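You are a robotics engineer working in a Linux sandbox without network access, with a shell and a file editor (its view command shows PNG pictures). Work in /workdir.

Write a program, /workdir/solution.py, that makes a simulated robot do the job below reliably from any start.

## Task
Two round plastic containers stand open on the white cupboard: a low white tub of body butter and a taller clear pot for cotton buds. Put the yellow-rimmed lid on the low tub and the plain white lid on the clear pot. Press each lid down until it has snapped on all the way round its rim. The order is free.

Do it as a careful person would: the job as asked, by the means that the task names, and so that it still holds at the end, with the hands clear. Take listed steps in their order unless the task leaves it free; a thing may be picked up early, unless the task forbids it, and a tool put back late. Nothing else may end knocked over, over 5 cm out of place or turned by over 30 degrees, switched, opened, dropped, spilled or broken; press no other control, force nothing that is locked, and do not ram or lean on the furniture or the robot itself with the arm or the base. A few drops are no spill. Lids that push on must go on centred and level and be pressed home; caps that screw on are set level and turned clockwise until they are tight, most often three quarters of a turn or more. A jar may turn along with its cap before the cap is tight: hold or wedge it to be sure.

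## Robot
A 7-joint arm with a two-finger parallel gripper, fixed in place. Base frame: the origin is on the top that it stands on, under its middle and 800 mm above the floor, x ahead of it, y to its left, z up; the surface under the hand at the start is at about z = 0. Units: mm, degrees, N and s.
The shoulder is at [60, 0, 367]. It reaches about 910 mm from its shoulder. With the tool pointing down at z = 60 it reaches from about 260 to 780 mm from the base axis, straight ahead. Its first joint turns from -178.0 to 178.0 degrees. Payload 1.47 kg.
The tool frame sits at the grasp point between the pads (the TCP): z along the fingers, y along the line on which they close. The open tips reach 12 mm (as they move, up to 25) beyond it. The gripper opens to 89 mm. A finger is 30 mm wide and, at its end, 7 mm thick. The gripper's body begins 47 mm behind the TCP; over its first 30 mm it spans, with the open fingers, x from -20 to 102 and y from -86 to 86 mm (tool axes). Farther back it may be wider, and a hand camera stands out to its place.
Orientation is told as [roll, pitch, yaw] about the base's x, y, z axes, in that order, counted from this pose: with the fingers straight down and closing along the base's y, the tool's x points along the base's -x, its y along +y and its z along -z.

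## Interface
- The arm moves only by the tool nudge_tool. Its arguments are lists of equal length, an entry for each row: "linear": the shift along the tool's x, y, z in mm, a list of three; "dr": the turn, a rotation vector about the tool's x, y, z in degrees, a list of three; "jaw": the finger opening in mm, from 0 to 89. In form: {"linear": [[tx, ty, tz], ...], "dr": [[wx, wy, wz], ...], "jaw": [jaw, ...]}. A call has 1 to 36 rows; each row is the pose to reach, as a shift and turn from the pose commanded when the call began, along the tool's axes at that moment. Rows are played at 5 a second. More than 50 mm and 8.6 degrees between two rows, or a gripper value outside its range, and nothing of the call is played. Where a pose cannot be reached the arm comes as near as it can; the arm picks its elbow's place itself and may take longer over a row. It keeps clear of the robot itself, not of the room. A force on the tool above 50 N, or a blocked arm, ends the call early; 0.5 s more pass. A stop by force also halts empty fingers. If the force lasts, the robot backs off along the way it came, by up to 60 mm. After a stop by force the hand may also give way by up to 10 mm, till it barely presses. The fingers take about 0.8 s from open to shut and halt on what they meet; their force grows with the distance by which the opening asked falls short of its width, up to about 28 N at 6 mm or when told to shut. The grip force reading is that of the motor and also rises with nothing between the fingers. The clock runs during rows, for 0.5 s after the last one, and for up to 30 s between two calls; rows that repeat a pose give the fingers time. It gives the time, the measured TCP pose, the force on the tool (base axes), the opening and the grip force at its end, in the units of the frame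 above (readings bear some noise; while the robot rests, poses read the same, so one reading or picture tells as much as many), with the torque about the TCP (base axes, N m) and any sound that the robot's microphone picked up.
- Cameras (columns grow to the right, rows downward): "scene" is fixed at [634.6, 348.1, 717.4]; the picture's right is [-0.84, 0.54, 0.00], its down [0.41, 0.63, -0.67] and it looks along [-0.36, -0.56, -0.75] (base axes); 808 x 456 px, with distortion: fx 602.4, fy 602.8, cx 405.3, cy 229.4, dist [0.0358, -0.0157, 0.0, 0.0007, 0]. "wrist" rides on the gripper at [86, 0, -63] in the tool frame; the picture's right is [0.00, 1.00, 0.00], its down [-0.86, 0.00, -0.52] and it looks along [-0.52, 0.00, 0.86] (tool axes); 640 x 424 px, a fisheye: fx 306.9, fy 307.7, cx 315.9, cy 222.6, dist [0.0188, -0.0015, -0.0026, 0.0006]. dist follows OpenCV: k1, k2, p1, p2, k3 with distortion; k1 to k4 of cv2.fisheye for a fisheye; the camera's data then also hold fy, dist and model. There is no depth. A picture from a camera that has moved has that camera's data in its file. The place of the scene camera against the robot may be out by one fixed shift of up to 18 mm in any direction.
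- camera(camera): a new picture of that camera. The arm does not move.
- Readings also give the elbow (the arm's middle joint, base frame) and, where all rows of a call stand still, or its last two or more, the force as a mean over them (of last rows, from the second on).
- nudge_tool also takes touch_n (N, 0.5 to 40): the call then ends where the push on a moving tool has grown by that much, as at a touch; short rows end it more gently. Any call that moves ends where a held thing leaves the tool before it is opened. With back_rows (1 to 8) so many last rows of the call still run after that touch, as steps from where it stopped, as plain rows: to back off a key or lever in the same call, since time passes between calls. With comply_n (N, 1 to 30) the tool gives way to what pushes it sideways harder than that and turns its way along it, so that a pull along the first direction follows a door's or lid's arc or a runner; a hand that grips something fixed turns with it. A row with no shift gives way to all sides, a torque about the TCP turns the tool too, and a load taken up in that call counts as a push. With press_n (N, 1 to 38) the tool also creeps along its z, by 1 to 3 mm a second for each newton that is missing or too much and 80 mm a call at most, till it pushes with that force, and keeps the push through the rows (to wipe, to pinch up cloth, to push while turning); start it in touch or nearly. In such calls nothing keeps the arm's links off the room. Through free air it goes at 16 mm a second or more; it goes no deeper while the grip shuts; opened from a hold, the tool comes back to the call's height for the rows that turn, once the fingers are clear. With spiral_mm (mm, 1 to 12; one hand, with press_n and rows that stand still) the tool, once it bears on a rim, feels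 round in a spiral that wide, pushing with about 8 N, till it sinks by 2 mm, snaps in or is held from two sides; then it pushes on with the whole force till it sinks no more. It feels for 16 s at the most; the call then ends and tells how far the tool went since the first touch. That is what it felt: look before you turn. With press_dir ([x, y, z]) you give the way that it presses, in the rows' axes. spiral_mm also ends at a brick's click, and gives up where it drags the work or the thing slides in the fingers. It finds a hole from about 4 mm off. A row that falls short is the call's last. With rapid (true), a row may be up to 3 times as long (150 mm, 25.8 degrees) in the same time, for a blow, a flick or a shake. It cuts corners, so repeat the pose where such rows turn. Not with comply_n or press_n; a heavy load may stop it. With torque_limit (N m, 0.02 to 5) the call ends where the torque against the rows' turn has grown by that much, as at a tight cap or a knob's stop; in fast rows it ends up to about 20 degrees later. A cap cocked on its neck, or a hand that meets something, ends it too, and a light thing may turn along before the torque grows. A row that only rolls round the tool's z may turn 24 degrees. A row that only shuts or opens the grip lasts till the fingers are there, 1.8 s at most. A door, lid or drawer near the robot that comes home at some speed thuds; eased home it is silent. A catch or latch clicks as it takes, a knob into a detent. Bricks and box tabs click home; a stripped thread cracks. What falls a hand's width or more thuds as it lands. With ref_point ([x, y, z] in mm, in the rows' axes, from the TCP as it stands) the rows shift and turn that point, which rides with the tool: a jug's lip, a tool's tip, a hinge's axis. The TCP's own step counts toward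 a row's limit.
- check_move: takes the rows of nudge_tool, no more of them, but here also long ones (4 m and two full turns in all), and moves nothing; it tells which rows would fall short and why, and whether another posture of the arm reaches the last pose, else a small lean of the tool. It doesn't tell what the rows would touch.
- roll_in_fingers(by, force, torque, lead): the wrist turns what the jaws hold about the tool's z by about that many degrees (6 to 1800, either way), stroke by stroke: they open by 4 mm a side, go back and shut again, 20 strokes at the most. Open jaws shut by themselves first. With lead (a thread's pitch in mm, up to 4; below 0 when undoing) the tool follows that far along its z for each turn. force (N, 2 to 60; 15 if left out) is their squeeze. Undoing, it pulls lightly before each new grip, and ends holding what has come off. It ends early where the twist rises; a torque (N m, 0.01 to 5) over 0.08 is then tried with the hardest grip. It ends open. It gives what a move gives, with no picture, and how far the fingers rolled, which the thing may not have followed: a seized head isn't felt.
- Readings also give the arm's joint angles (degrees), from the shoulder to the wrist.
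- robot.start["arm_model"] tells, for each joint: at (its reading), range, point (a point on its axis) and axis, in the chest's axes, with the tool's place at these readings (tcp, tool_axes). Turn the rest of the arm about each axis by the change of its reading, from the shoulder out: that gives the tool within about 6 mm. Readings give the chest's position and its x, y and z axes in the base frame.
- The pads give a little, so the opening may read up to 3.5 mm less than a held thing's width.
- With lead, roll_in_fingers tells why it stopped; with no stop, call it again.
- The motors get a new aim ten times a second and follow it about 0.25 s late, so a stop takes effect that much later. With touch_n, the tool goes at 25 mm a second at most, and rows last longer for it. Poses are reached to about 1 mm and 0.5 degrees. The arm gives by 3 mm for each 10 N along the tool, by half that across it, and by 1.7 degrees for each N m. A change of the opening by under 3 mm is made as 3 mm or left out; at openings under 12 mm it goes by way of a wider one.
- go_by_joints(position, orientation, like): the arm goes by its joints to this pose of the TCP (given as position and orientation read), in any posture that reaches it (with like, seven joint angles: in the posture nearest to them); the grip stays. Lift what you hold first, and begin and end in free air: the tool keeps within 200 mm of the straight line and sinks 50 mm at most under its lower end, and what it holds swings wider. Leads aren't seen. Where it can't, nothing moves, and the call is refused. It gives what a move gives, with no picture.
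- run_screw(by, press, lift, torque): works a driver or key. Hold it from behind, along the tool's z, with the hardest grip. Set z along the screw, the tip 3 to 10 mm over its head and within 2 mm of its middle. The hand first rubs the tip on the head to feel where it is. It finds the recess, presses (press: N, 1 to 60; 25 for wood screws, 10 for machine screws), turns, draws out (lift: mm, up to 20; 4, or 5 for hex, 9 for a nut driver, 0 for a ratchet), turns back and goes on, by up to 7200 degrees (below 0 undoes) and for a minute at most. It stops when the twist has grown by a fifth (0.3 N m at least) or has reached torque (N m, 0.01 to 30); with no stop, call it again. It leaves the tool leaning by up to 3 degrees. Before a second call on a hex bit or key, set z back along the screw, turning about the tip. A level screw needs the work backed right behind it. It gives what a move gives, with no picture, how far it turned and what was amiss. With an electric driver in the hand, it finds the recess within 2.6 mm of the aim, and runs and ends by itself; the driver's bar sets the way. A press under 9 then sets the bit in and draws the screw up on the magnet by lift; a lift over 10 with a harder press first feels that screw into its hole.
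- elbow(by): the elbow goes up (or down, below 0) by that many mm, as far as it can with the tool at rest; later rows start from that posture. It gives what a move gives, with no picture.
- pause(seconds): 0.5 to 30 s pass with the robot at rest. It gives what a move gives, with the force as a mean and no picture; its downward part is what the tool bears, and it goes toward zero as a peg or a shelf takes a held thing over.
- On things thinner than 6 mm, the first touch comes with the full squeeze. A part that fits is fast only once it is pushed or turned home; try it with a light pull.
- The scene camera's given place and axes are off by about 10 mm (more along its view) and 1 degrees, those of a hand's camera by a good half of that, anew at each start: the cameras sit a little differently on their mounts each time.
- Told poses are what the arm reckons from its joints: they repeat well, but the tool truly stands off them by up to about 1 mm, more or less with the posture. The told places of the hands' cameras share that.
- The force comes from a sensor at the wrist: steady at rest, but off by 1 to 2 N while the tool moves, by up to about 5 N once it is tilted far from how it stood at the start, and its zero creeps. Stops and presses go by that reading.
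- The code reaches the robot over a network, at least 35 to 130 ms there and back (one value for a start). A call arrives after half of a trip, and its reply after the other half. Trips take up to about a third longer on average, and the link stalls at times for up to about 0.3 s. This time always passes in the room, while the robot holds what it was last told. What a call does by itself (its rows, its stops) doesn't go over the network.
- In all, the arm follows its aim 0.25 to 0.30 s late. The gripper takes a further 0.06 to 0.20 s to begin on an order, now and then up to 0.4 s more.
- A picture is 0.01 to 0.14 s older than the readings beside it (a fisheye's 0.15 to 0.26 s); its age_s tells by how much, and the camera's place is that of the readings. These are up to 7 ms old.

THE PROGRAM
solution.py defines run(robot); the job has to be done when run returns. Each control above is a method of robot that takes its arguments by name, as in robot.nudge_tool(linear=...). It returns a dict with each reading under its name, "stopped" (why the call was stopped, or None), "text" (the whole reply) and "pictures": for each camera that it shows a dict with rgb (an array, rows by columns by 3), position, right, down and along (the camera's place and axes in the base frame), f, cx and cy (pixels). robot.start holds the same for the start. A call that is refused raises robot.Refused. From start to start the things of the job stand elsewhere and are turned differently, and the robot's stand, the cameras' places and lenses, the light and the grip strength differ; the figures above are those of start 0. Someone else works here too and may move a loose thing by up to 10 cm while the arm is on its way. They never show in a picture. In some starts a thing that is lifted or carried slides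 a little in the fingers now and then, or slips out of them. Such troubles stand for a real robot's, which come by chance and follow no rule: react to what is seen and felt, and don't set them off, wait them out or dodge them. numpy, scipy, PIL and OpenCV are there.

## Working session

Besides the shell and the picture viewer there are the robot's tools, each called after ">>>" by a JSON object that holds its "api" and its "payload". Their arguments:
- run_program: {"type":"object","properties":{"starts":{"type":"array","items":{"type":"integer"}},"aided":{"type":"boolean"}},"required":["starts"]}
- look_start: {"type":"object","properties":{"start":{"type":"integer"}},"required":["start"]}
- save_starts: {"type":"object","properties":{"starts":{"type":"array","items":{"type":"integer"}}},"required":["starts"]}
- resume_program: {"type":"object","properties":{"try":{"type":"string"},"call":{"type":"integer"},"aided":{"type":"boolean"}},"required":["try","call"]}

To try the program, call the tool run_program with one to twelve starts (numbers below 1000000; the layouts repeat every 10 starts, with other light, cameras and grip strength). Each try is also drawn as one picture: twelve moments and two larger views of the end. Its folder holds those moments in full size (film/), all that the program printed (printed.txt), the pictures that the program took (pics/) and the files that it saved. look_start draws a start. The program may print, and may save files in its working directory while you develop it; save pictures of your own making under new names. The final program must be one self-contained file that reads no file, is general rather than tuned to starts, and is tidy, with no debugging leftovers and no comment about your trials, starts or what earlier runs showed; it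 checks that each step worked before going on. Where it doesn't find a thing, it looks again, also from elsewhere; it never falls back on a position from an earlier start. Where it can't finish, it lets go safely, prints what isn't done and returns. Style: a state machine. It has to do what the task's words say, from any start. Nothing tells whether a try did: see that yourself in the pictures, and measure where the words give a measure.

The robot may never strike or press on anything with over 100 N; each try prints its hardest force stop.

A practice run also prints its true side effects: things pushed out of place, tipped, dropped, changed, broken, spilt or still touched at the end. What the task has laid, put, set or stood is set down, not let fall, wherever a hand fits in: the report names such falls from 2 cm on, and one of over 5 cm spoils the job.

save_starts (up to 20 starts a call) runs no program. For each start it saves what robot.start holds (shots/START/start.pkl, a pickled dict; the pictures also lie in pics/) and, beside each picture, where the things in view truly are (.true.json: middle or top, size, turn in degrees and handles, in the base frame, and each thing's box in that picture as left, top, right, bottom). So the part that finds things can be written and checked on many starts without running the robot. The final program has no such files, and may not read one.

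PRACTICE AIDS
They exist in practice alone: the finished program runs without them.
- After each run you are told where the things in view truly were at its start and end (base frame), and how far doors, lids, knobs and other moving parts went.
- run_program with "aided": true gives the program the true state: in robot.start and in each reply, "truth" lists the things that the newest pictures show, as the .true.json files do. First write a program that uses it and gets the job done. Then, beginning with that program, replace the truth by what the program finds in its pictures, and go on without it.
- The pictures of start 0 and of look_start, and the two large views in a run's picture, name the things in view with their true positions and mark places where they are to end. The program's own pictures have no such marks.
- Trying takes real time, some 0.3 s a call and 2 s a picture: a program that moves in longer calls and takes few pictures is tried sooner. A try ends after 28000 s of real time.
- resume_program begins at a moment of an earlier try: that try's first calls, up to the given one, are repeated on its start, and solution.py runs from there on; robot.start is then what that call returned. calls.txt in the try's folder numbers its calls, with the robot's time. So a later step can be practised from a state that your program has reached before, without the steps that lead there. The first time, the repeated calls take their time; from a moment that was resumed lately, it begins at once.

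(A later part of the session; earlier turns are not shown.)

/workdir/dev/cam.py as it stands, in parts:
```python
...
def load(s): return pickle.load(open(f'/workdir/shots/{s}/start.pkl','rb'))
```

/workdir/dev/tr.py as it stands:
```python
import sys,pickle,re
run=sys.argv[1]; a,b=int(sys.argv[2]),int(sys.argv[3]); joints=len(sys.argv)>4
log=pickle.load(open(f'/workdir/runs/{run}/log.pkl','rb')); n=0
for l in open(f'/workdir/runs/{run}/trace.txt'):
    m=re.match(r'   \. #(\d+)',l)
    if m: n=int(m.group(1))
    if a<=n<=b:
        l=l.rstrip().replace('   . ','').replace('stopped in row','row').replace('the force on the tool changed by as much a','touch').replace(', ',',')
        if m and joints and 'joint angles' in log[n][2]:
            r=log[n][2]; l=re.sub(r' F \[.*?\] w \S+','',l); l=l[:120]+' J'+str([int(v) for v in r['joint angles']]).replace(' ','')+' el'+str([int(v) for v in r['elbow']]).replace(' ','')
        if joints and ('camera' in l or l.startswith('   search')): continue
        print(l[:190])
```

```bash
cd /workdir; cat dev/shim.py; cat dev/inject.py; cat dev/ed.py dev/brief.py dev/replay.py dev/ov.py; ls runs; ls runs/019_start20
```

```text
# ---- development shim: logs every call ----
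import pickle as _pickle, sys as _sys, traceback as _tb
_run = run
np.set_printoptions(precision=1, suppress=True, linewidth=200)
_NAMES = ('lid', 'cotton bud pot cap', 'body butter jar', 'cotton bud pot')
class _Spy:
    def __init__(s, robot):
        s._r = robot; s.start = robot.start; s.Refused = robot.Refused; s.log = [('start', {}, robot.start, '')]
    def __getattr__(s, name):
        def call(**kw):
            f = _sys._getframe(1); who = []
            while f and f.f_code.co_name != 'run':
                if f.f_code.co_name not in ('w', 'play', 'follow'): who.append(f.f_code.co_name)
                f = f.f_back
            try:
                r = getattr(s._r, name)(**kw)
            except s.Refused as e:
                print('   .', name, 'REFUSED', str(e)[:200]); raise
            s.log.append((name, kw, {k: v for k, v in r.items()}, '<'.join(who)))
            if name == 'camera':
                print(f'   . #{len(s.log)-1} camera', ' '.join(f"{t['name'][-3:]}{[int(v) for v in t['centre']]}/{t['tilt']}" for t in r.get('truth') or [] if isinstance(t, dict) and t.get('name') in _NAMES))
            elif 'position' in r:
                print(f"   . #{len(s.log)-1} {(who or [''])[0][:9]:9s} t{r['time']:.0f}", r['position'], r['orientation'], 'F', [round(v, 1) for v in r.get('mean force', r['wrist_force'])], 'w', r['width'], ('STOP ' + r['stopped'][:60]) if r['stopped'] else '', r.get('heard') or '', _arm(r))
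            return r
        return call
_job = []
_init = Job.__init__
def _newinit(self, robot): _init(self, robot); _job.append(self)
Job.__init__ = _newinit
def _arm(r):
    j = _job[0]
    if not j.wall: return ''
    b = j.linkage.shape(np.array(r['joint angles']))[2]; b = np.linspace(*b, 4)
    return 'tw%.0f rail%.0f' % (r['joint angles'][2], (np.hypot(j.wall.distance(b) - 55, b[:, 2] - 524) - 53).min())
_states = []
def _wrap_state(name):
    f = getattr(Job, name)
    def w(self):
        print('STATE', name); _states.append(name); return f(self)
    setattr(Job, name, w)
for _n in 'orient survey pick aim seat release inspect press put_down recover give_up'.split(): _wrap_state(_n)
def _wrap_fn(name, show, owner=None):
    f = getattr(owner, name) if owner else globals()[name]
    def w(*a, **k):
        r = f(*a, **k)
        if _sys._getframe(1).f_code.co_name != 'search': print('  ', name, show(r, *a))
        return r
    setattr(owner, name, w) if owner else globals().__setitem__(name, w)
_wrap_fn('locate', lambda r, shots, t, *a: f'{t.name[4:]} {t.centre} sup {r:.2f}')
_wrap_fn('locate_freely', lambda r, shots, t, *a: f'{t.name[4:]} {t.centre} tilt {t.tilt:.1f} sup {r:.2f}')
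_wrap_fn('search', lambda r, shots, t, *a: f'{t.name[4:]} {t.centre} sup {support(shots, t) if r else 0:.2f}')
_wrap_fn('calibrate', lambda r, shots, *a: f'{np.round(shots[0].mount_error, 2).tolist()}')
_wrap_fn('see_held_lid', lambda r, j, shot: f'{r} grip {j.grip} at {j.pair.lid.centre} tilt {j.pair.lid.tilt:.1f} sup {support([shot], j.pair.lid):.2f}', Job)
_wrap_fn('roomiest', lambda r, j, pf, others: f'{r:.0f} wall {j.wall.angle:.1f} room {min(j.wall.room(*p) for p in pf(r)):.0f} things {min([999] + [t.gap(p + HAND_SKIN @ a.T) for p, a in pf(r) for t in others]):.0f}', Job)
def run(robot):
    out = _sys.stdout; _sys.stdout = open('trace.txt', 'w')
    spy = _Spy(robot)
    try:
        _run(spy)
    except Exception:
        _tb.print_exc(file=_sys.stdout)
    finally:
        _pickle.dump(spy.log, open('log.pkl', 'wb'))
        _sys.stdout.close(); _sys.stdout = out
        print(' '.join(s[:4] for s in _states), '| rail', min(int(l.split('rail')[-1]) for l in open('trace.txt') if ' rail' in l), '| t', [r['time'] for _, _, r, _ in spy.log if 'time' in r][-1])
        print('\n'.join([l.rstrip()[:120] for l in open('trace.txt') if not l.startswith(('  ', 'STATE'))][-4:]))


# ---- development only: rehearses mishaps ----
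_POS = {20: [452.4, -97.5, 274.4], 21: [487.7, 217.2, 275.9], 22: [391.0, -13.2, 361.8], 23: [462.3, 24.9, 336.0], 24: [662.7, -54.6, 277.3], 25: [230.3, 458.4, 326.5], 26: [664.5, 28.1, 277.8], 27: [372.6, 161.1, 320.8], 28: [339.7, -164.6, 348.3], 29: [361.7, 148.1, 345.9], 30: [462.6, 20.6, 301.1], 31: [445.8, 193.3, 350.7], 32: [460.6, -46.4, 301.8], 33: [405.9, 242.8, 359.6], 34: [662.8, -54.0, 278.3], 35: [531.7, 378.7, 277.7], 36: [457.6, -71.7, 293.3], 37: [544.7, -68.0, 278.6], 38: [660.9, -73.3, 278.8], 39: [280.7, -154.2, 337.2]}
_PLAN = {20: 'midway', 21: 'high', 22: 'close', 23: 'box80', 24: 'lid60', 25: 'box12', 26: 'aside', 27: 'hook', 28: 'box80', 29: 'offside'}
_did = set()
def _mode(j):
    s = min(_POS, key=lambda s: np.linalg.norm(np.subtract(_POS[s], j.robot.start['position'])))
    return _PLAN.get(s)
def _once(j, mode):
    k = (mode, j.pair.lid.name)
    if _mode(j) != mode or k in _did: return False
    _did.add(k); print('INJECT', mode); return True
def _drop(j):
    j.hand.set_jaw(OPEN); j.hand.set_jaw(HOLD)
_aim, _seat, _pick = Job.aim, Job.seat, Job.pick
def _aim2(j):
    if _once(j, 'midway'):
        j.travel(((j.hand.position + j.pair.box.centre) / 2 * FLAT + TRAVEL_Z * UP, j.hand.axes @ turned([0, 8, 0]))); _drop(j)
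    if _once(j, 'high'):
        j.travel((j.pair.box.centre + [3, 4, TRAVEL_Z], j.hand.axes)); _drop(j)
    if _once(j, 'offside'):
        j.travel((j.pair.box.centre + [-25, 14, TRAVEL_Z], j.hand.axes)); _drop(j)
    if _once(j, 'box80'): j.pair.box.centre = j.pair.box.centre + [-50, 60, 0]
    if _once(j, 'box12'): j.pair.box.centre = j.pair.box.centre + [9, 8, 0]
    if _once(j, 'aside'): return 'put_down'
    return _aim(j)
def _seat2(j):
    if _once(j, 'close'): _drop(j)
    if _once(j, 'hook'):
        j.hand.descend(*j.hook_pose(j.facing, 3.0, 8.0, HOOK_TILT)); _drop(j)
    return _seat(j)
def _pick2(j):
    if _once(j, 'lid60'): j.pair.lid.centre = j.pair.lid.centre + [40, 45, 0]
    return _pick(j)
Job.aim, Job.seat, Job.pick = _aim2, _seat2, _pick2
class Ed:
    def __init__(s,p='/workdir/dev/main.py'): s.p=p; s.t=open(p).read()
    def sub(s,a,b):
        assert s.t.count(a)==1,(a,s.t.count(a)); s.t=s.t.replace(a,b)
    def between(s,a,b,new):
        assert s.t.count(a)==1,(a,s.t.count(a)); i=s.t.index(a); j=s.t.index(b,i); s.t=s.t[:i]+new+s.t[j:]
    def __enter__(s): return s
    def __exit__(s,e,*a):
        if e is None: open(s.p,'w').write(s.t)
import sys,re
run=sys.argv[1]; a,b=int(sys.argv[2]),int(sys.argv[3]); n=0; last=None
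for l in open(f'/workdir/runs/{run}/trace.txt'):
    m=re.match(r'   \. #(\d+)',l)
    if m: n=int(m.group(1))
    if not a<=n<=b or 'roomiest' in l: continue
    l=l.rstrip().replace('   . ','').replace(', ',',')
    if ' camera' in l:
        t=dict(re.findall(r'(\w+)(\[.*?\]/\d+)',l)); last=last or {}
        ch={k:v for k,v in t.items() if last.get(k)!=v}; last.update(t)
        if ch: print('     #%d'%n,' '.join(k+v for k,v in ch.items()))
    elif m:
        if 'STOP' in l or 'thud' in l or 'snap' in l: print('    ',re.sub(r'stopped in |the force on the tool changed by as much.*? ','',l)[:130])
    elif l.startswith('STATE'): print(l[6:],'#%d'%n)
    else: print(l[:120])
import sys,pickle,re; sys.path.insert(0,'/workdir/dev')
from main import *
from ov import overlay,save
np.set_printoptions(precision=1,suppress=True,linewidth=170)
class R:
    Refused=KeyError
    def camera(s,camera): return s.r
def replay(run,first_cal_only=True):
    """yields (job, n, state, line) for each trace line that is not a call"""
    log=pickle.load(open(f'/workdir/runs/{run}/log.pkl','rb')); r=R(); r.start=log[0][2]; j=Job(r); n=0; h=j.hand; state=''; j.truth={}; cal=0; j.log=log
    for l in open(f'/workdir/runs/{run}/trace.txt'):
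        m=re.match(r'   \. #(\d+)',l)
        if m:
            n=int(m.group(1))
            if log[n][0]=='camera':
                r.r=log[n][2]
                for t in r.r.get('truth') or []:
                    if isinstance(t,dict): j.truth[t['name']]=t
            else: h.note(log[n][2])
        elif l.startswith('STATE'): state=l.split()[1]
        elif l.startswith('   calibrate'):
            cal+=1
            if cal<=3 or not first_cal_only: h.mount_error[:]=eval(l[12:])
        yield j,n,state,l
import sys,pickle; sys.path.insert(0,'/workdir/dev')
from main import *
def overlay(shot,things,crop=130,zoom=3):
    img=shot.lens['rgb'].copy(); c=shot.project(things[0].centre[None])[0].astype(int)
    img=cv2.resize(img,None,fx=zoom,fy=zoom,interpolation=cv2.INTER_CUBIC)
    for t in things:
        pts,pix,n,w,off=edges_near(shot,t,2.5)
        for p,ww,o in zip(shot.project(t.placed(pts)),w,off):
            cv2.circle(img,tuple(((p+0.5)*zoom-0.5).round().astype(int)),1,(0,255,0) if ww>0.5 and abs(o)<1.2 else (255,0,0),-1)
    img=cv2.copyMakeBorder(img,crop*zoom,crop*zoom,crop*zoom,crop*zoom,cv2.BORDER_CONSTANT)
    return img[c[1]*zoom:(c[1]+2*crop)*zoom,c[0]*zoom:(c[0]+2*crop)*zoom]
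def save(ims,cols,out='/workdir/dev/v.png'):
    while len(ims)%cols: ims.append(np.zeros_like(ims[0]))
    cv2.imwrite(out,np.vstack([np.hstack(ims[i:i+cols]) for i in range(0,len(ims),cols)])[...,::-1])
002_start0
003_start0
004_start0
005_start4
006_start0
007_start7
008_start14
011_start6
012_start1
012_start10
012_start13
012_start15
012_start17
012_start19
012_start24
012_start32
012_start38
013_start0
014_start1
014_start4
014_start5
014_start7
015_start4
016_start6
017_start7
018_start10
018_start14
018_start17
018_start2
018_start3
018_start4
018_start5
018_start6
018_start8
018_start9
019_start20
019_start21
019_start22
019_start23
019_start24
019_start25
019_start26
019_start27
019_start29
calls.txt
film
film.png
log.pkl
pics
printed.txt
solution.py
trace.txt
```

```bash
cd /workdir; for r in 019_start25 019_start26; do echo == $r; grep -n -E "rail(-?[0-9]|1[0-9]|2[0-5])$" runs/$r/trace.txt | cut -c1-170 | head -12; done; echo; python dev/brief.py 019_start24 0 400 | tail -42
```

```text
== 019_start25
27:   . #16 descend   t27 [424.1, 211.4, 41.9] [0.0, 0.2, -45.5] F [0.2, 0.1, 0.1] w 88.9   tw-5 rail19
32:   . #18 descend   t30 [424.1, 211.5, 19.4] [0.0, 0.2, -45.5] F [0.2, 0.3, 0.2] w 88.9   tw-4 rail13
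33:   . #19 set_jaw   t31 [424.1, 211.5, 19.6] [0.0, 0.2, -45.5] F [0.2, 0.2, 0.5] w 72.0   tw-4 rail13
34:   . #20 rise      t32 [423.9, 211.9, 31.8] [0.0, 0.1, -45.5] F [0.1, 0.1, 0.2] w 72.0   tw-6 rail20
== 019_start26
27:   . #16 descend   t27 [450.0, -100.1, 42.0] [0.0, -0.1, -84.1] F [0.3, 0.4, 0.1] w 88.9   tw-7 rail16
32:   . #18 descend   t29 [450.4, -99.5, 19.5] [0.0, -0.1, -84.1] F [0.2, 0.2, 0.4] w 88.9   tw-5 rail10
33:   . #19 set_jaw   t30 [450.4, -99.5, 19.7] [0.0, -0.1, -84.1] F [0.1, 0.1, 0.8] w 71.4   tw-5 rail10
34:   . #20 rise      t32 [450.1, -99.4, 31.1] [0.0, -0.1, -84.1] F [-0.2, 0.1, 0.4] w 71.4   tw-5 rail13
196:   . #136 descend   t231 [449.0, -97.0, 42.1] [0.0, 0.0, -84.1] F [0.3, 0.4, 0.3] w 88.9   tw-6 rail18
199:   . #138 descend   t233 [449.2, -97.1, 19.8] [0.0, 0.0, -84.1] F [-0.0, 0.4, 0.3] w 88.9   tw-4 rail11
200:   . #139 set_jaw   t234 [449.3, -97.1, 19.9] [0.1, 0.0, -84.1] F [-0.0, 0.4, 0.6] w 73.7   tw-4 rail11
201:   . #140 rise      t236 [449.8, -97.3, 32.3] [0.0, 0.0, -84.1] F [-0.1, 0.2, 0.1] w 73.7   tw-5 rail14

     #71 feel_down t128 [594.9,-34.3,76.8] [0.0,0.1,-89.0] F [-0.1,0.1,0.3] w 0.0 STOP row 17:   tw3 rail71
inspect #75
     #79 jar[585,-47,25]/0 lid[585,-47,48]/0
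   search yellow-rimmed lid [583.8 -47.   44.8] sup 0.99
survey #82
   search yellow-rimmed lid [583.7 -47.6  44.8] sup 0.99
   search white lid [448.9  -0.6   0. ] sup 0.87
   search clear pot [344.   -5.9   0. ] sup 0.87
INJECT lid60
pick #94
   locate white lid [486.1  50.6   0. ] sup 0.06
survey #97
   search yellow-rimmed lid [583.6 -47.6  44.8] sup 0.99
   search white lid [448.9  -0.6   0. ] sup 0.88
   search clear pot [344.1  -5.9   0. ] sup 0.86
pick #109
   locate white lid [448.5  -0.3   0. ] sup 0.88
   locate white lid [448.2  -0.3   0. ] sup 0.87
aim #117
     #121 cap[344,-4,131]/0
   see_held_lid True grip [ 0.1 -0.8 19.8  0.  -0.3] at [343.1  -5.5 125.1] tilt 0.1 sup 0.80
   locate clear pot [343.8  -5.7   0. ] sup 0.87
     #123 cap[345,-4,125]/0
   see_held_lid True grip [ 0.3 -0.7 19.7  0.  -0.3] at [344.1  -5.2 119.7] tilt 0.1 sup 0.86
   locate clear pot [343.8  -5.3   0. ] sup 0.90
seat #123
     #126 feel_down t206 [344.8,-9.5,103.1] [0.0,0.5,-89.0] F [0.1,-0.1,0.5] w 73.6 STOP row 6: a  tw3 rail123
     #127 pot[345,-8,46]/0 cap[345,-8,89]/0
   see_held_lid True grip [ 0.2 -1.  19.9 -0.  -0.4] at [343.8  -9.1  83.2] tilt 0.1 sup 0.82
release #127
inspect #128
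   search white lid [343.9  -8.9  83. ] sup 0.75
press #134
     #137 feel_down t221 [344.1,-9.1,118.7] [0.0,0.0,-89.0] F [0.1,0.0,-0.1] w 0.0 STOP row 12:  snap tw-2 rail127
     #141 feel_down t230 [331.2,3.5,118.8] [0.0,0.0,-89.0] F [0.1,0.3,1.0] w 0.0 STOP row 12:   tw-0 rail130
     #145 feel_down t240 [332.4,-21.5,118.9] [0.0,0.0,-89.1] F [0.1,0.1,0.5] w 0.0 STOP row 12:   tw-3 rail122
     #149 feel_down t249 [356.6,-21.4,118.7] [0.0,0.0,-89.0] F [-0.4,0.2,0.3] w 0.0 STOP row 14:   tw-4 rail122
     #153 feel_down t259 [356.5,3.8,118.7] [0.0,0.0,-89.1] F [-0.2,0.3,0.3] w 0.0 STOP row 12:   tw-1 rail129
inspect #157
   search white lid [344.2  -8.9  83. ] sup 0.74
Done: the yellow-rimmed lid snapped on the low tub.
Done: the white lid snapped on the clear pot.
```

```bash
cd /workdir; python dev/tr.py 019_start24 123 160 | cut -c1-190; python - <<'E'
import pickle
log=pickle.load(open('/workdir/runs/019_start24/log.pkl','rb'))
for n in (126,137,138,142):
    print(n,log[n][2]['text'][:700]); print()
for n in (127,133,134,160,161,162):
    if n<len(log) and log[n][0]=='camera': print(n,[t for t in log[n][2]['truth'] if isinstance(t,dict) and 'cotton' in t.get('name','')])
E
```

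```text
#123 camera jar[585,-47,25]/0 pot[345,-5,46]/0 cap[345,-4,125]/0 lid[585,-47,48]/0
   see_held_lid True grip [ 0.3 -0.7 19.7  0.  -0.3] at [344.1  -5.2 119.7] tilt 0.1 sup 0.86
   locate clear pot [343.8  -5.3   0. ] sup 0.90
STATE seat
#124 descend   t200 [344.5,2.5,125.9] [0.0,-11.4,-89.1] F [-0.1,-0.1,-0.2] w 73.6   tw9 rail137
#125 seat      t204 [344.5,-9.2,105.0] [0.0,0.0,-89.1] F [0.1,0.1,-0.1] w 73.6   tw3 rail124
#126 feel_down t206 [344.8,-9.5,103.1] [0.0,0.5,-89.0] F [0.1,-0.1,0.5] w 73.6 STOP row 6: touch  tw3 rail123
#127 camera jar[585,-47,25]/0 pot[345,-8,46]/0 cap[345,-8,89]/0 lid[585,-47,48]/0
   see_held_lid True grip [ 0.2 -1.  19.9 -0.  -0.4] at [343.8  -9.1  83.2] tilt 0.1 sup 0.82
STATE release
#128 set_jaw   t207 [344.7,-9.5,103.0] [0.0,0.5,-89.1] F [-0.0,-0.0,0.2] w 88.8   tw3 rail123
STATE inspect
   roomiest 91 wall 90.5 room 231 things 119
#129 travel    t209 [344.4,-9.4,145.0] [0.0,0.4,-89.1] F [-0.2,0.2,-0.2] w 88.8   tw2 rail133
#130 swing_to  t210 [343.8,-9.1,185.0] [0.1,-0.1,-89.1] F [0.0,0.1,-0.1] w 88.8   tw-1 rail130
#131 travel    t211 [343.9,-9.1,184.8] [0.0,-0.1,-89.1] F [-0.1,0.1,-0.1] w 88.8   tw-1 rail130
#132 camera jar[585,-47,25]/0 pot[345,-8,46]/0 cap[345,-8,89]/0 lid[585,-47,48]/0
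#133 descend   t214 [343.9,-9.2,154.9] [0.0,-0.1,-89.1] F [0.3,0.1,-0.1] w 88.8   tw-1 rail130
#134 camera jar[585,-47,25]/0 pot[345,-8,46]/0 cap[345,-8,89]/0 lid[585,-47,48]/0
   search white lid [343.9  -8.9  83. ] sup 0.75
STATE press
#135 set_jaw   t216 [344.0,-9.2,154.9] [0.0,-0.1,-89.1] F [0.1,0.1,-0.1] w 0.0   tw-1 rail130
#136 descend   t218 [344.1,-9.2,124.0] [0.0,0.0,-89.1] F [0.1,0.0,-0.1] w 0.0   tw-2 rail128
#137 feel_down t221 [344.1,-9.1,118.7] [0.0,0.0,-89.0] F [0.1,0.0,-0.1] w 0.0 STOP row 12: the force on the tool changed by as much  snap tw-2 rail127
#138 push_down t224 [345.0,-9.1,118.2] [0.6,0.0,-89.0] F [-3.0,-0.5,20.6] w 0.0   tw-2 rail126
#139 push_down t226 [346.5,-9.1,125.8] [0.0,0.0,-89.1] F [-0.2,0.1,-0.2] w 0.0   tw-2 rail128
#140 descend   t228 [330.9,3.5,123.8] [0.0,0.0,-89.0] F [-0.1,0.0,0.0] w 0.0   tw-0 rail130
#141 feel_down t230 [331.2,3.5,118.8] [0.0,0.0,-89.0] F [0.1,0.3,1.0] w 0.0 STOP row 12: the force on the tool changed by as much   tw-0 rail130
#142 push_down t233 [331.3,3.7,118.1] [0.6,-0.1,-89.1] F [-3.1,0.7,20.4] w 0.0   tw-0 rail130
#143 push_down t235 [333.0,3.6,125.4] [0.0,0.0,-89.0] F [-0.1,-0.1,-0.2] w 0.0   tw-0 rail130
#144 descend   t237 [332.0,-21.6,123.9] [0.0,0.0,-89.0] F [-0.0,0.3,-0.2] w 0.0   tw-3 rail123
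#145 feel_down t240 [332.4,-21.5,118.9] [0.0,0.0,-89.1] F [0.1,0.1,0.5] w 0.0 STOP row 12: the force on the tool changed by as much   tw-3 rail122
#146 push_down t242 [332.4,-21.6,118.0] [0.6,0.0,-89.0] F [-3.0,-0.4,20.4] w 0.0   tw-4 rail121
#147 push_down t244 [334.2,-21.8,124.9] [0.0,0.0,-89.0] F [-0.2,0.1,-0.2] w 0.0   tw-4 rail123
#148 descend   t246 [356.6,-21.3,124.2] [0.0,0.0,-89.1] F [-0.2,0.0,-0.1] w 0.0   tw-3 rail123
#149 feel_down t249 [356.6,-21.4,118.7] [0.0,0.0,-89.0] F [-0.4,0.2,0.3] w 0.0 STOP row 14: the force on the tool changed by as much   tw-4 rail122
#150 push_down t252 [357.8,-21.6,118.0] [0.6,0.0,-89.0] F [-2.9,-1.1,19.9] w 0.0   tw-4 rail121
#151 push_down t254 [358.7,-21.4,124.4] [0.0,0.0,-89.1] F [-0.2,0.2,-0.1] w 0.0   tw-4 rail123
#152 descend   t256 [356.0,3.8,124.1] [0.0,0.0,-89.1] F [-0.1,0.3,-0.2] w 0.0   tw-1 rail129
#153 feel_down t259 [356.5,3.8,118.7] [0.0,0.0,-89.1] F [-0.2,0.3,0.3] w 0.0 STOP row 12: the force on the tool changed by as much   tw-1 rail129
#154 push_down t261 [358.3,3.4,118.3] [0.8,0.0,-89.0] F [-1.9,-0.0,19.9] w 0.0   tw-1 rail128
#155 push_down t263 [358.7,4.0,123.9] [0.0,0.0,-89.0] F [-0.2,0.0,-0.3] w 0.0   tw-1 rail129
#156 rise      t264 [358.3,3.8,144.3] [0.0,-0.1,-89.1] F [-0.4,0.3,-0.2] w 0.0   tw-1 rail131
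#157 set_jaw   t266 [358.3,3.8,144.1] [0.0,-0.1,-88.9] F [-0.1,0.1,-0.3] w 88.8   tw-1 rail131
STATE inspect
   roomiest 91 wall 90.5 room 231 things 119
#158 swing_to  t267 [343.7,-8.6,184.4] [0.1,0.0,-88.9] F [-0.1,0.3,-0.1] w 88.8   tw-2 rail128
#159 travel    t269 [344.2,-8.6,184.7] [0.0,-0.1,-88.9] F [-0.2,0.3,-0.1] w 88.8   tw-2 rail128
#160 camera jar[585,-47,25]/0 pot[345,-8,46]/0 cap[345,-8,89]/0 lid[585,-47,48]/0
126 time: 205.9
position: [344.8, -9.5, 103.1]
orientation: [0.0, 0.5, -89.0]
wrist_force: [0.1, -0.1, 0.5]
ft_torque: [-0.01, 0.01, 0.0]
width: 73.6
grasp_force: 25.2
joint angles: [-4.4, -1.3, 2.6, 166.4, 2.0, 14.8, -94.7]
elbow: [106.2, -1.0, 661.0]
joints allow a turn about the tool's z of: [270.0, -80.0]
chest position: [-0.1, 0.0, 367.0]
chest axes: [[1.0, 0.0, 0.0], [0.0, 1.0, 0.0], [0.0, 0.0, 1.0]]
stopped in row 6: the force on the tool changed by as much as was asked; the commanded pose now lies on the row's line, as far along as the tool got

137 time: 221.3
position: [344.1, -9.1, 118.7]
orientation: [0.0, 0.0, -89.0]
wrist_force: [0.1, 0.0, -0.1]
ft_torque: [-0.01, 0.0, 0.0]
width: 0.0
grasp_force: 19.3
joint angles: [-0.5, -5.7, -1.5, 166.6, -0.6, 19.1, -92.4]
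elbow: [82.9, -2.0, 664.1]
joints allow a turn about the tool's z of: [290.0, -90.0]
chest position: [-0.1, 0.0, 367.0]
chest axes: [[1.0, 0.0, 0.0], [0.0, 1.0, 0.0], [0.0, 0.0, 1.0]]
heard: snap
stopped in row 12: the force on the tool changed by as much as was asked; the commanded pose now lies on the row's line, as far along as the tool got

138 time: 223.5
position: [345.0, -9.1, 118.2]
orientation: [0.6, 0.0, -89.0]
wrist_force: [-2.8, 0.1, 22.4]
mean force: [-2.99, -0.45, 20.55]
ft_torque: [0.01, 0.11, -0.01]
width: 0.0
grasp_force: 18.6
joint angles: [-0.4, -5.6, -1.6, 166.9, -0.5, 18.1, -92.4]
elbow: [84.2, -1.9, 664.0]
joints allow a turn about the tool's z of: [270.0, -80.0]
chest position: [-0.2, 0.0, 367.0]
chest axes: [[1.0, 0.0, 0.0003], [0.0, 1.0, 0.0], [-0.0003, 0.0, 1.0]]

142 time: 232.7
position: [331.3, 3.7, 118.1]
orientation: [0.6, -0.1, -89.1]
wrist_force: [-2.9, 0.7, 22.4]
mean force: [-3.07, 0.68, 20.4]
ft_torque: [-0.07, 0.07, -0.03]
width: 0.0
grasp_force: 19.0
joint angles: [0.9, -8.0, -0.1, 169.6, -0.3, 17.9, -89.8]
elbow: [71.0, 0.0, 664.1]
joints allow a turn about the tool's z of: [280.0, -90.0]
chest position: [-0.2, 0.0, 367.0]
chest axes: [[1.0, 0.0, 0.0003], [0.0, 1.0, 0.0], [-0.0003, 0.0, 1.0]]

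127 [{'name': 'cotton bud pot', 'centre': [345.0, -8.0, 46.0], 'size': [71.0, 71.0, 91.0], 'yaw': 50.0, 'tilt': 0, 'foot_top_z': [0.0, 91.0]}, {'name': 'cotton bud pot cap', 'centre': [345.0, -8.0, 89.0], 'size': [74.0, 74.0, 12.0], 'yaw': -125.0, 'tilt': 0, 'foot_top_z': [83.0, 95.0]}, {'name': 'cotton bud', 'centre': [343.0, -31.0, 40.0], 'size': [5.0, 5.0, 75.0], 'yaw': -4.0, 'tilt': 15, 'foot_top_z': [3.0, 76.0]}, {'name': 'cotton bud', 'centre': [357.0, -27.0, 40.0], 'size': [5.0, 5.0, 75.0], 'yaw': 32.0, 'tilt': 15, 'foot_top_z': [3.0, 76.0]}, {'name': 'cotton bud', 'centre': [330.0, -25.0, 40.0], 'size': [5.0, 5.0, 75.0], 'yaw': -40.0, 'tilt': 15, 'foot_top_z': [3.0, 76.0]}, {'name': 'cotton bud', 'centre': [366.0, -16.0, 40.0], 'size': [5.0, 5.0, 75.0], 'yaw': 68.0, 'tilt': 15, 'foot_top_z': [3.0, 76.0]}, {'name': 'cotton bud', 'centre': [323.0, -14.0, 40.0], 'size': [5.0, 5.0, 75.0], 'yaw': -76.0, 'tilt': 15, 'foot_top_z': [3.0, 76.0]}, {'name': 'cotton bud', 'centre': [367.0, -2.0, 40.0], 'size': [5.0, 5.0, 75.0], 'yaw': 104.0, 'tilt': 15, 'foot_top_z': [3.0, 76.0]}, {'name': 'cotton bud', 'centre': [324.0, 0.0, 40.0], 'size': [5.0, 5.0, 75.0], 'yaw': -112.0, 'tilt': 15, 'foot_top_z': [3.0, 76.0]}, {'name': 'cotton bud', 'centre': [360.0, 10.0, 40.0], 'size': [5.0, 5.0, 75.0], 'yaw': 140.0, 'tilt': 15, 'foot_top_z': [3.0, 76.0]}, {'name': 'cotton bud', 'centre': [333.0, 11.0, 40.0], 'size': [5.0, 5.0, 75.0], 'yaw': -148.0, 'tilt': 15, 'foot_top_z': [3.0, 76.0]}, {'name': 'cotton bud', 'centre': [346.0, 15.0, 40.0], 'size': [5.0, 5.0, 75.0], 'yaw': 176.0, 'tilt': 15, 'foot_top_z': [3.0, 76.0]}]
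134 [{'name': 'cotton bud pot', 'centre': [345.0, -8.0, 46.0], 'size': [71.0, 71.0, 91.0], 'yaw': 50.0, 'tilt': 0, 'foot_top_z': [0.0, 91.0]}, {'name': 'cotton bud pot cap', 'centre': [345.0, -8.0, 89.0], 'size': [74.0, 74.0, 12.0], 'yaw': -125.0, 'tilt': 0, 'foot_top_z': [83.0, 95.0]}, {'name': 'cotton bud', 'centre': [330.0, -25.0, 40.0], 'size': [5.0, 5.0, 75.0], 'yaw': -40.0, 'tilt': 15, 'foot_top_z': [3.0, 76.0]}, {'name': 'cotton bud', 'centre': [343.0, -31.0, 40.0], 'size': [5.0, 5.0, 75.0], 'yaw': -4.0, 'tilt': 15, 'foot_top_z': [3.0, 76.0]}, {'name': 'cotton bud', 'centre': [323.0, -14.0, 40.0], 'size': [5.0, 5.0, 75.0], 'yaw': -76.0, 'tilt': 15, 'foot_top_z': [3.0, 76.0]}, {'name': 'cotton bud', 'centre': [357.0, -27.0, 40.0], 'size': [5.0, 5.0, 75.0], 'yaw': 32.0, 'tilt': 15, 'foot_top_z': [3.0, 76.0]}, {'name': 'cotton bud', 'centre': [324.0, 0.0, 40.0], 'size': [5.0, 5.0, 75.0], 'yaw': -112.0, 'tilt': 15, 'foot_top_z': [3.0, 76.0]}, {'name': 'cotton bud', 'centre': [366.0, -16.0, 40.0], 'size': [5.0, 5.0, 75.0], 'yaw': 68.0, 'tilt': 15, 'foot_top_z': [3.0, 76.0]}, {'name': 'cotton bud', 'centre': [333.0, 11.0, 40.0], 'size': [5.0, 5.0, 75.0], 'yaw': -148.0, 'tilt': 15, 'foot_top_z': [3.0, 76.0]}, {'name': 'cotton bud', 'centre': [367.0, -2.0, 40.0], 'size': [5.0, 5.0, 75.0], 'yaw': 104.0, 'tilt': 15, 'foot_top_z': [3.0, 76.0]}, {'name': 'cotton bud', 'centre': [346.0, 15.0, 40.0], 'size': [5.0, 5.0, 75.0], 'yaw': 176.0, 'tilt': 15, 'foot_top_z': [3.0, 76.0]}, {'name': 'cotton bud', 'centre': [360.0, 10.0, 40.0], 'size': [5.0, 5.0, 75.0], 'yaw': 140.0, 'tilt': 15, 'foot_top_z': [3.0, 76.0]}]
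160 [{'name': 'cotton bud pot', 'centre': [345.0, -8.0, 46.0], 'size': [71.0, 71.0, 91.0], 'yaw': 51.0, 'tilt': 0, 'foot_top_z': [0.0, 91.0]}, {'name': 'cotton bud pot cap', 'centre': [345.0, -8.0, 89.0], 'size': [74.0, 74.0, 12.0], 'yaw': -125.0, 'tilt': 0, 'foot_top_z': [83.0, 95.0]}, {'name': 'cotton bud', 'centre': [332.0, -26.0, 40.0], 'size': [5.0, 5.0, 75.0], 'yaw': -39.0, 'tilt': 15, 'foot_top_z': [3.0, 76.0]}, {'name': 'cotton bud', 'centre': [323.0, -14.0, 40.0], 'size': [5.0, 5.0, 75.0], 'yaw': -75.0, 'tilt': 15, 'foot_top_z': [3.0, 76.0]}, {'name': 'cotton bud', 'centre': [344.0, -31.0, 40.0], 'size': [5.0, 5.0, 75.0], 'yaw': -4.0, 'tilt': 15, 'foot_top_z': [3.0, 76.0]}, {'name': 'cotton bud', 'centre': [324.0, 1.0, 40.0], 'size': [5.0, 5.0, 75.0], 'yaw': -112.0, 'tilt': 15, 'foot_top_z': [3.0, 76.0]}, {'name': 'cotton bud', 'centre': [357.0, -28.0, 40.0], 'size': [5.0, 5.0, 75.0], 'yaw': 32.0, 'tilt': 15, 'foot_top_z': [3.0, 76.0]}, {'name': 'cotton bud', 'centre': [334.0, 12.0, 39.0], 'size': [5.0, 5.0, 75.0], 'yaw': -148.0, 'tilt': 15, 'foot_top_z': [3.0, 76.0]}, {'name': 'cotton bud', 'centre': [366.0, -16.0, 40.0], 'size': [5.0, 5.0, 75.0], 'yaw': 69.0, 'tilt': 15, 'foot_top_z': [3.0, 76.0]}, {'name': 'cotton bud', 'centre': [347.0, 15.0, 40.0], 'size': [5.0, 5.0, 75.0], 'yaw': 176.0, 'tilt': 15, 'foot_top_z': [3.0, 76.0]}, {'name': 'cotton bud', 'centre': [367.0, -2.0, 40.0], 'size': [5.0, 5.0, 75.0], 'yaw': 105.0, 'tilt': 15, 'foot_top_z': [3.0, 76.0]}, {'name': 'cotton bud', 'centre': [359.0, 10.0, 40.0], 'size': [5.0, 5.0, 75.0], 'yaw': 141.0, 'tilt': 15, 'foot_top_z': [3.0, 76.0]}]
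162 [{'name': 'cotton bud pot', 'centre': [345.0, -8.0, 46.0], 'size': [71.0, 71.0, 91.0], 'yaw': 51.0, 'tilt': 0, 'foot_top_z': [0.0, 91.0]}, {'name': 'cotton bud pot cap', 'centre': [345.0, -8.0, 89.0], 'size': [74.0, 74.0, 12.0], 'yaw': -125.0, 'tilt': 0, 'foot_top_z': [83.0, 95.0]}, {'name': 'cotton bud', 'centre': [323.0, -14.0, 40.0], 'size': [5.0, 5.0, 75.0], 'yaw': -75.0, 'tilt': 15, 'foot_top_z': [3.0, 76.0]}, {'name': 'cotton bud', 'centre': [332.0, -26.0, 40.0], 'size': [5.0, 5.0, 75.0], 'yaw': -39.0, 'tilt': 15, 'foot_top_z': [3.0, 76.0]}, {'name': 'cotton bud', 'centre': [344.0, -31.0, 40.0], 'size': [5.0, 5.0, 75.0], 'yaw': -4.0, 'tilt': 15, 'foot_top_z': [3.0, 76.0]}, {'name': 'cotton bud', 'centre': [324.0, 1.0, 40.0], 'size': [5.0, 5.0, 75.0], 'yaw': -112.0, 'tilt': 15, 'foot_top_z': [3.0, 76.0]}, {'name': 'cotton bud', 'centre': [357.0, -28.0, 40.0], 'size': [5.0, 5.0, 75.0], 'yaw': 32.0, 'tilt': 15, 'foot_top_z': [3.0, 76.0]}, {'name': 'cotton bud', 'centre': [334.0, 12.0, 39.0], 'size': [5.0, 5.0, 75.0], 'yaw': -148.0, 'tilt': 15, 'foot_top_z': [3.0, 76.0]}, {'name': 'cotton bud', 'centre': [366.0, -16.0, 40.0], 'size': [5.0, 5.0, 75.0], 'yaw': 69.0, 'tilt': 15, 'foot_top_z': [3.0, 76.0]}, {'name': 'cotton bud', 'centre': [347.0, 15.0, 40.0], 'size': [5.0, 5.0, 75.0], 'yaw': 176.0, 'tilt': 15, 'foot_top_z': [3.0, 76.0]}, {'name': 'cotton bud', 'centre': [367.0, -2.0, 40.0], 'size': [5.0, 5.0, 75.0], 'yaw': 105.0, 'tilt': 15, 'foot_top_z': [3.0, 76.0]}, {'name': 'cotton bud', 'centre': [359.0, 10.0, 40.0], 'size': [5.0, 5.0, 75.0], 'yaw': 141.0, 'tilt': 15, 'foot_top_z': [3.0, 76.0]}]
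```

```bash
cd /workdir; cat dev/heights.py; python dev/heights.py 018; python dev/heights.py 019
```

```text
import sys,pickle,glob,numpy as np
for run in sorted(glob.glob(f'/workdir/runs/{sys.argv[1]}_*')):
    log=pickle.load(open(run+'/log.pkl','rb')); out=[]
    for n,kw,r,who in log:
        if who.startswith('feel_down<seat'): out.append('\n     seat %.1f'%r['position'][2])
        if who.startswith('feel_down<press'): out.append('%.1f'%r['position'][2]+('*' if r.get('heard') else ''))
        if 'press_n' in kw: out.append('(%.1f %.0fN%s)'%(r['position'][2],r['wrist_force'][2],' snap' if r.get('heard') else ''))
    print(run[-7:],' '.join(out))
start10 
     seat 65.5 78.7 (77.0 23N snap) 77.6 (77.0 17N) 77.5 (77.6 -0N) 77.7 (77.1 24N) 77.7 (77.0 22N) 
     seat 96.9 119.6 (118.1 23N snap) 118.4 (117.7 22N) 118.3 (117.4 23N) 118.6 (117.9 22N) 118.3 (117.8 23N)
start14 
     seat 65.0 78.6 (77.0 23N snap) 77.4 (76.9 22N) 77.6 (76.8 23N) 77.6 (76.7 23N) 77.5 (77.0 22N) 
     seat 96.5 119.0 (117.3 22N snap) 117.8 (117.1 20N) 117.9 (117.1 20N) 117.8 (117.1 22N) 117.7 (117.4 24N)
start17 
     seat 65.0 78.3 (76.7 22N snap) 77.1 (76.5 23N) 77.1 (76.6 21N) 81.8 (76.6 24N) 77.4 (76.9 21N) 
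     seat 98.8 118.8 (117.3 22N snap) 117.8 (117.1 22N) 117.6 (117.3 24N) 117.8 (117.0 22N) 117.6 (117.0 23N)
_start2 
     seat 64.3 78.5 (77.0 22N snap) 77.2 (76.7 22N) 77.3 (76.7 23N) 77.3 (76.6 23N) 77.2 (76.8 21N) 
     seat 103.0 
     seat 101.5 118.9 (117.1 22N snap) 117.8 (116.9 23N) 117.9 (117.2 22N) 117.8 (117.2 22N) 117.8 (117.3 23N)
_start3 
     seat 64.6 78.6 (76.9 22N snap) 77.6 (76.7 23N) 77.2 (76.7 24N) 77.5 (76.7 22N) 77.4 (76.8 22N) 
     seat 102.9 119.1 (117.1 22N snap) 117.7 (117.2 22N) 117.8 (117.0 23N) 117.8 (117.2 22N) 117.9 (117.2 22N)
_start4 
     seat 65.0 78.2 (76.5 21N snap) 77.0 (76.5 21N) 76.9 (76.4 22N) 77.1 (76.3 22N) 77.1 (76.7 22N) 
     seat 97.9 118.9 (117.2 22N snap) 117.8 (117.1 22N) 117.7 (117.2 23N) 117.7 (117.1 22N) 117.5 (117.0 23N)
_start5 
     seat 64.4 79.2 (77.4 23N snap) 77.7 (77.3 22N) 77.8 (77.3 22N) 77.9 (77.5 23N) 78.1 (77.4 22N) 
     seat 103.2 119.6 (117.7 21N snap) 118.1 (117.6 24N) 118.3 (117.8 24N) 118.5 (117.7 22N) 118.1 (117.6 23N)
_start6 
     seat 65.1 78.2 (76.7 22N snap) 77.4 (76.7 23N) 77.2 (76.7 21N) 77.2 (76.6 22N) 77.2 (76.7 23N) 
     seat 102.7 118.9 (117.4 22N snap) 117.6 (117.1 22N) 117.7 (117.1 22N) 117.7 (117.0 23N) 117.8 (117.3 22N)
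_start8 
     seat 64.9 78.5 (76.8 23N snap) 77.3 (76.7 25N) 77.4 (76.6 23N) 77.2 (76.6 24N) 77.2 (76.6 22N) 
     seat 102.9 118.9 (117.1 22N snap) 117.7 (117.2 22N) 118.0 (117.0 23N) 117.8 (117.2 22N) 117.7 (117.2 22N)
_start9 
     seat 64.5 78.0 (76.4 23N snap) 76.7 (76.3 23N) 76.7 (76.2 22N) 76.8 (76.3 22N) 76.8 (76.3 21N) 
     seat 102.3 118.6 (116.5 22N snap) 117.4 (116.7 23N) 117.5 (116.7 22N) 117.3 (116.6 22N) 117.3 (116.7 22N)
start20 
     seat 102.8 118.9 (117.1 23N snap) 117.8 (116.9 24N) 117.6 (116.9 24N) 117.8 (117.2 23N) 117.8 (117.1 23N)
start21 
     seat 66.7 78.5 (76.6 23N snap) 77.1 (76.6 22N) 77.3 (76.8 22N) 77.2 (76.7 22N) 77.2 (76.7 22N) 
     seat 101.6 119.1 (116.9 23N snap) 117.6 (117.0 22N) 117.6 (117.0 23N) 117.7 (117.1 22N) 117.5 (116.6 21N)
start22 
     seat 64.2 78.8 (77.0 22N snap) 77.4 (77.1 22N) 77.5 (77.0 21N) 77.7 (77.0 22N) 77.4 (76.9 22N) 
     seat 102.7 119.3 (117.5 22N snap) 117.9 (117.5 21N) 118.0 (117.4 21N) 118.1 (117.3 22N) 118.1 (117.4 22N)
start23 
     seat 66.2 78.7 (77.2 22N snap) 77.4 (76.9 22N) 77.5 (76.9 22N) 77.6 (77.1 22N) 77.5 (77.0 22N) 
     seat 80.6 119.1 (117.3 22N snap) 117.9 (117.4 21N) 118.2 (117.4 23N) 118.0 (117.1 23N) 117.9 (117.3 23N)
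start24 
     seat 64.5 78.1 (76.2 23N snap) 76.6 (76.1 22N) 76.8 (76.3 21N) 76.8 (76.2 22N) 76.8 (76.2 22N) 
     seat 103.1 118.7* (118.2 22N) 118.8 (118.1 22N) 118.9 (118.0 23N) 118.7 (118.0 21N) 118.7 (118.3 25N)
start25 
     seat 64.4 78.4 (76.5 23N snap) 76.8 (76.3 23N) 76.9 (76.4 22N) 76.9 (76.4 22N) 77.1 (76.4 22N) 
     seat 102.3 118.6 (116.8 22N snap) 117.4 (116.6 22N) 117.5 (116.7 21N) 117.4 (116.7 22N) 117.3 (116.9 23N)
start26 
     seat 64.3 78.4 (76.9 23N snap) 77.3 (76.7 22N) 77.2 (76.7 24N) 77.1 (76.7 22N) 77.2 (76.7 24N) 
     seat 96.5 118.8 (117.3 22N snap) 117.6 (117.1 21N) 117.7 (117.0 23N) 117.8 (117.3 22N) 117.6 (117.2 22N)
start27 
     seat 102.9 119.0 (117.2 22N snap) 117.7 (117.1 22N) 117.6 (117.1 22N) 117.8 (117.2 21N) 117.5 (117.1 22N)
start29 
```

```bash
cd /workdir; python dev/tr.py 019_start26 10 21 j | cut -c1-220; python dev/tr.py 019_start25 10 21 j | cut -c1-220; for r in runs/018_*; do echo $r $(head -c 300 $r/printed.txt | grep -o "rail.*"); done; cat dev/post.py | head -40
```

```text
#10 swing_to  t14 [369.4,5.9,289.5] [0.0,-0.2,-119.3]   tw30 rail156 J[-31,-34,29,150,18,61,-75] el[-34,87,634]
#11 travel    t15 [369.8,6.2,289.8] [0.0,-0.2,-119.1]   tw30 rail156 J[-31,-34,29,150,18,61,-75] el[-34,86,635]
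   calibrate [-0.39,2.86,-0.75,-0.41,0.25,-0.44]
   calibrate [0.88,2.84,-0.51,-0.38,0.06,-0.48]
STATE pick
   roomiest 96 wall 90.5 room 86 things 55
#13 swing_to  t19 [450.2,-99.9,169.5] [-0.2,0.0,-84.1]   tw-10 rail75 J[-4,3,-9,142,1,34,-111] el[129,-14,656]
#14 travel    t20 [450.2,-99.4,170.0] [0.0,-0.1,-84.1]   tw-10 rail75 J[-4,3,-9,142,0,34,-110] el[128,-13,656]
   locate yellow-rimmed lid [450.5 -99.9   0. ] sup 0.99
#16 descend   t27 [450.0,-100.1,42.0] [0.0,-0.1,-84.1]   tw-7 rail16 J[-5,26,-6,140,12,12,-119] el[236,-23,605]
   locate yellow-rimmed lid [ 450.8 -101.1    0. ] sup 0.86
   calibrate [0.06,0.77,-0.32,-0.65,0.18,-0.45]
   locate yellow-rimmed lid [450.1 -99.3   0. ] sup 0.90
#18 descend   t29 [450.4,-99.5,19.5] [0.0,-0.1,-84.1]   tw-5 rail10 J[-7,31,-4,139,13,9,-120] el[254,-28,591]
#19 set_jaw   t30 [450.4,-99.5,19.7] [0.0,-0.1,-84.1]   tw-5 rail10 J[-7,31,-4,139,13,9,-120] el[254,-28,591]
#20 rise      t32 [450.1,-99.4,31.1] [0.0,-0.1,-84.1]   tw-5 rail13 J[-6,28,-5,140,12,11,-119] el[245,-25,599]
INJECT aside
STATE put_down
   roomiest 96 wall 90.5 room 86 things 55
#21 travel    t34 [449.7,-99.4,145.2] [0.0,-0.1,-84.1]   tw-12 rail65 J[-1,7,-12,143,3,29,-112] el[148,-13,651]
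#10 swing_to  t13 [317.8,252.1,290.5] [0.0,0.1,-80.3]   tw14 rail126 J[29,-19,14,142,5,56,-60] el[11,-12,660]
#11 travel    t14 [318.0,252.5,290.6] [0.0,0.1,-80.3]   tw14 rail126 J[29,-19,14,142,5,56,-60] el[11,-12,660]
   calibrate [7.8,12.25,0.78,0.56,-0.71,-0.31]
   calibrate [6.75,11.29,0.85,0.49,-0.6,-0.28]
STATE pick
   roomiest 134 wall 135.5 room 91 things 48
#13 swing_to  t19 [425.6,211.2,169.6] [-0.1,0.2,-45.5]   tw-12 rail80 J[42,6,-12,138,2,35,-106] el[131,50,652]
#14 travel    t21 [425.2,211.6,170.0] [0.0,0.1,-45.5]   tw-12 rail81 J[42,6,-12,138,2,35,-106] el[129,49,652]
   locate yellow-rimmed lid [424.5 211.3   0. ] sup 0.99
#16 descend   t27 [424.1,211.4,41.9] [0.0,0.2,-45.5]   tw-5 rail19 J[36,28,-5,137,10,14,-112] el[211,107,600]
   locate yellow-rimmed lid [425.7 210.8   0. ] sup 0.72
   calibrate [6.39,9.78,1.48,0.32,-0.57,-0.23]
   locate yellow-rimmed lid [424.4 211.5   0. ] sup 0.90
#18 descend   t30 [424.1,211.5,19.4] [0.0,0.2,-45.5]   tw-4 rail13 J[35,32,-3,135,10,11,-112] el[226,115,586]
#19 set_jaw   t31 [424.1,211.5,19.6] [0.0,0.2,-45.5]   tw-4 rail13 J[35,32,-3,136,10,11,-112] el[225,114,586]
#20 rise      t32 [423.9,211.9,31.8] [0.0,0.1,-45.5]   tw-6 rail20 J[38,30,-5,136,13,13,-114] el[215,114,593]
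INJECT box12
STATE aim
   roomiest 134 wall 135.5 room 74 things 79
#21 travel    t34 [424.0,212.2,144.8] [0.0,0.1,-45.5]   tw-11 rail70 J[41,10,-11,138,4,30,-107] el[144,61,645]
runs/018_start10 rail 23 | t 249.1
runs/018_start14 rail 56 | t 250.2
runs/018_start17 rail 54 | t 255.0
runs/018_start2 rail 19 | t 293.7
runs/018_start3 rail 55 | t 265.8
runs/018_start4 rail 53 | t 250.1
runs/018_start5 rail 46 | t 236.9
runs/018_start6 rail 57 | t 241.1
runs/018_start8 rail 23 | t 238.6
runs/018_start9 rail 21 | t 242.2
import sys,pickle,time; sys.path.insert(0,'/workdir/dev')
from main import *
np.set_printoptions(precision=0,suppress=True,linewidth=170)
model=pickle.load(open('/workdir/shots/0/start.pkl','rb'))['arm_model']
class Arm:
    def __init__(s,m):
        s.m=m; s.points=np.array(m['point'])+367*UP; s.axes=np.array(m['axis']); s.at=np.array(m['at'])
    def fk(s,q):
        R,t=np.eye(3),np.zeros(3); out=[]
        for p,ax,Rj in zip(s.points,s.axes,turned(s.axes*(q-s.at)[:,None])):
            out.append((R@p+t,R@ax)); t=t+R@(p-Rj@p); R=R@Rj
        return out,R@(np.array(s.m['tcp'])+367*UP)+t,R@np.array(s.m['tool_axes']).T
    def ik(s,pos,axes,tw):
        az=azimuth(pos); facing=math.degrees(math.atan2(axes[1,0],axes[0,0]))
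        def f(x):
            _,p,a=s.fk(np.insert(x,2,tw)); return np.r_[p-pos,3*turn_between(a,axes)]
        r=least_squares(f,[az-tw/2,10,130,0,45,wrap(az-facing)],method='lm'); return np.insert(r.x,2,tw),np.linalg.norm(r.fun)
    def cap(s,q):
        J,_,_=s.fk(q); e,ax=J[3]; fa=J[4][1]
        return e+np.linspace((36,-86,8),(84,-68,77),4)@np.array([fa,ax,np.cross(fa,ax)])
arm=Arm(model)
def clear(q,edge,rail=False):
    c=arm.cap(q)
    return (np.hypot(c[:,1]-(edge+55),c[:,2]-524)-53).min() if rail else (c[:,1]-edge-108).min()
if __name__=='__main__':
  print(arm.fk(arm.at)[1:],model['tool_axes'])
  for edge,targets in ((-235,((450,-100),(450,50),(619,102),(644,2),(300,-110),(350,-150),(600,-170))),(-285,((400,-150),(450,-150),(288,-161),(585,-226),(643,-125),(345,-5)))):
    for xy in targets:
        for z in (290,170,97,20):
            row=[]
            for tw in (-80,-60,-45,-30,-15,0,15,30,45):
                q,e=arm.ik(np.array([*xy,z]),tool_axes(80),tw); row.append('%4.0f/%3.0f'%(clear(q,edge),clear(q,edge,1)) if e<1 else '     -  ')
                if tw==0: j2=q[1]
            print(edge,xy,'%3d'%z,'J2 %3.0f'%j2,' '.join(row))
```

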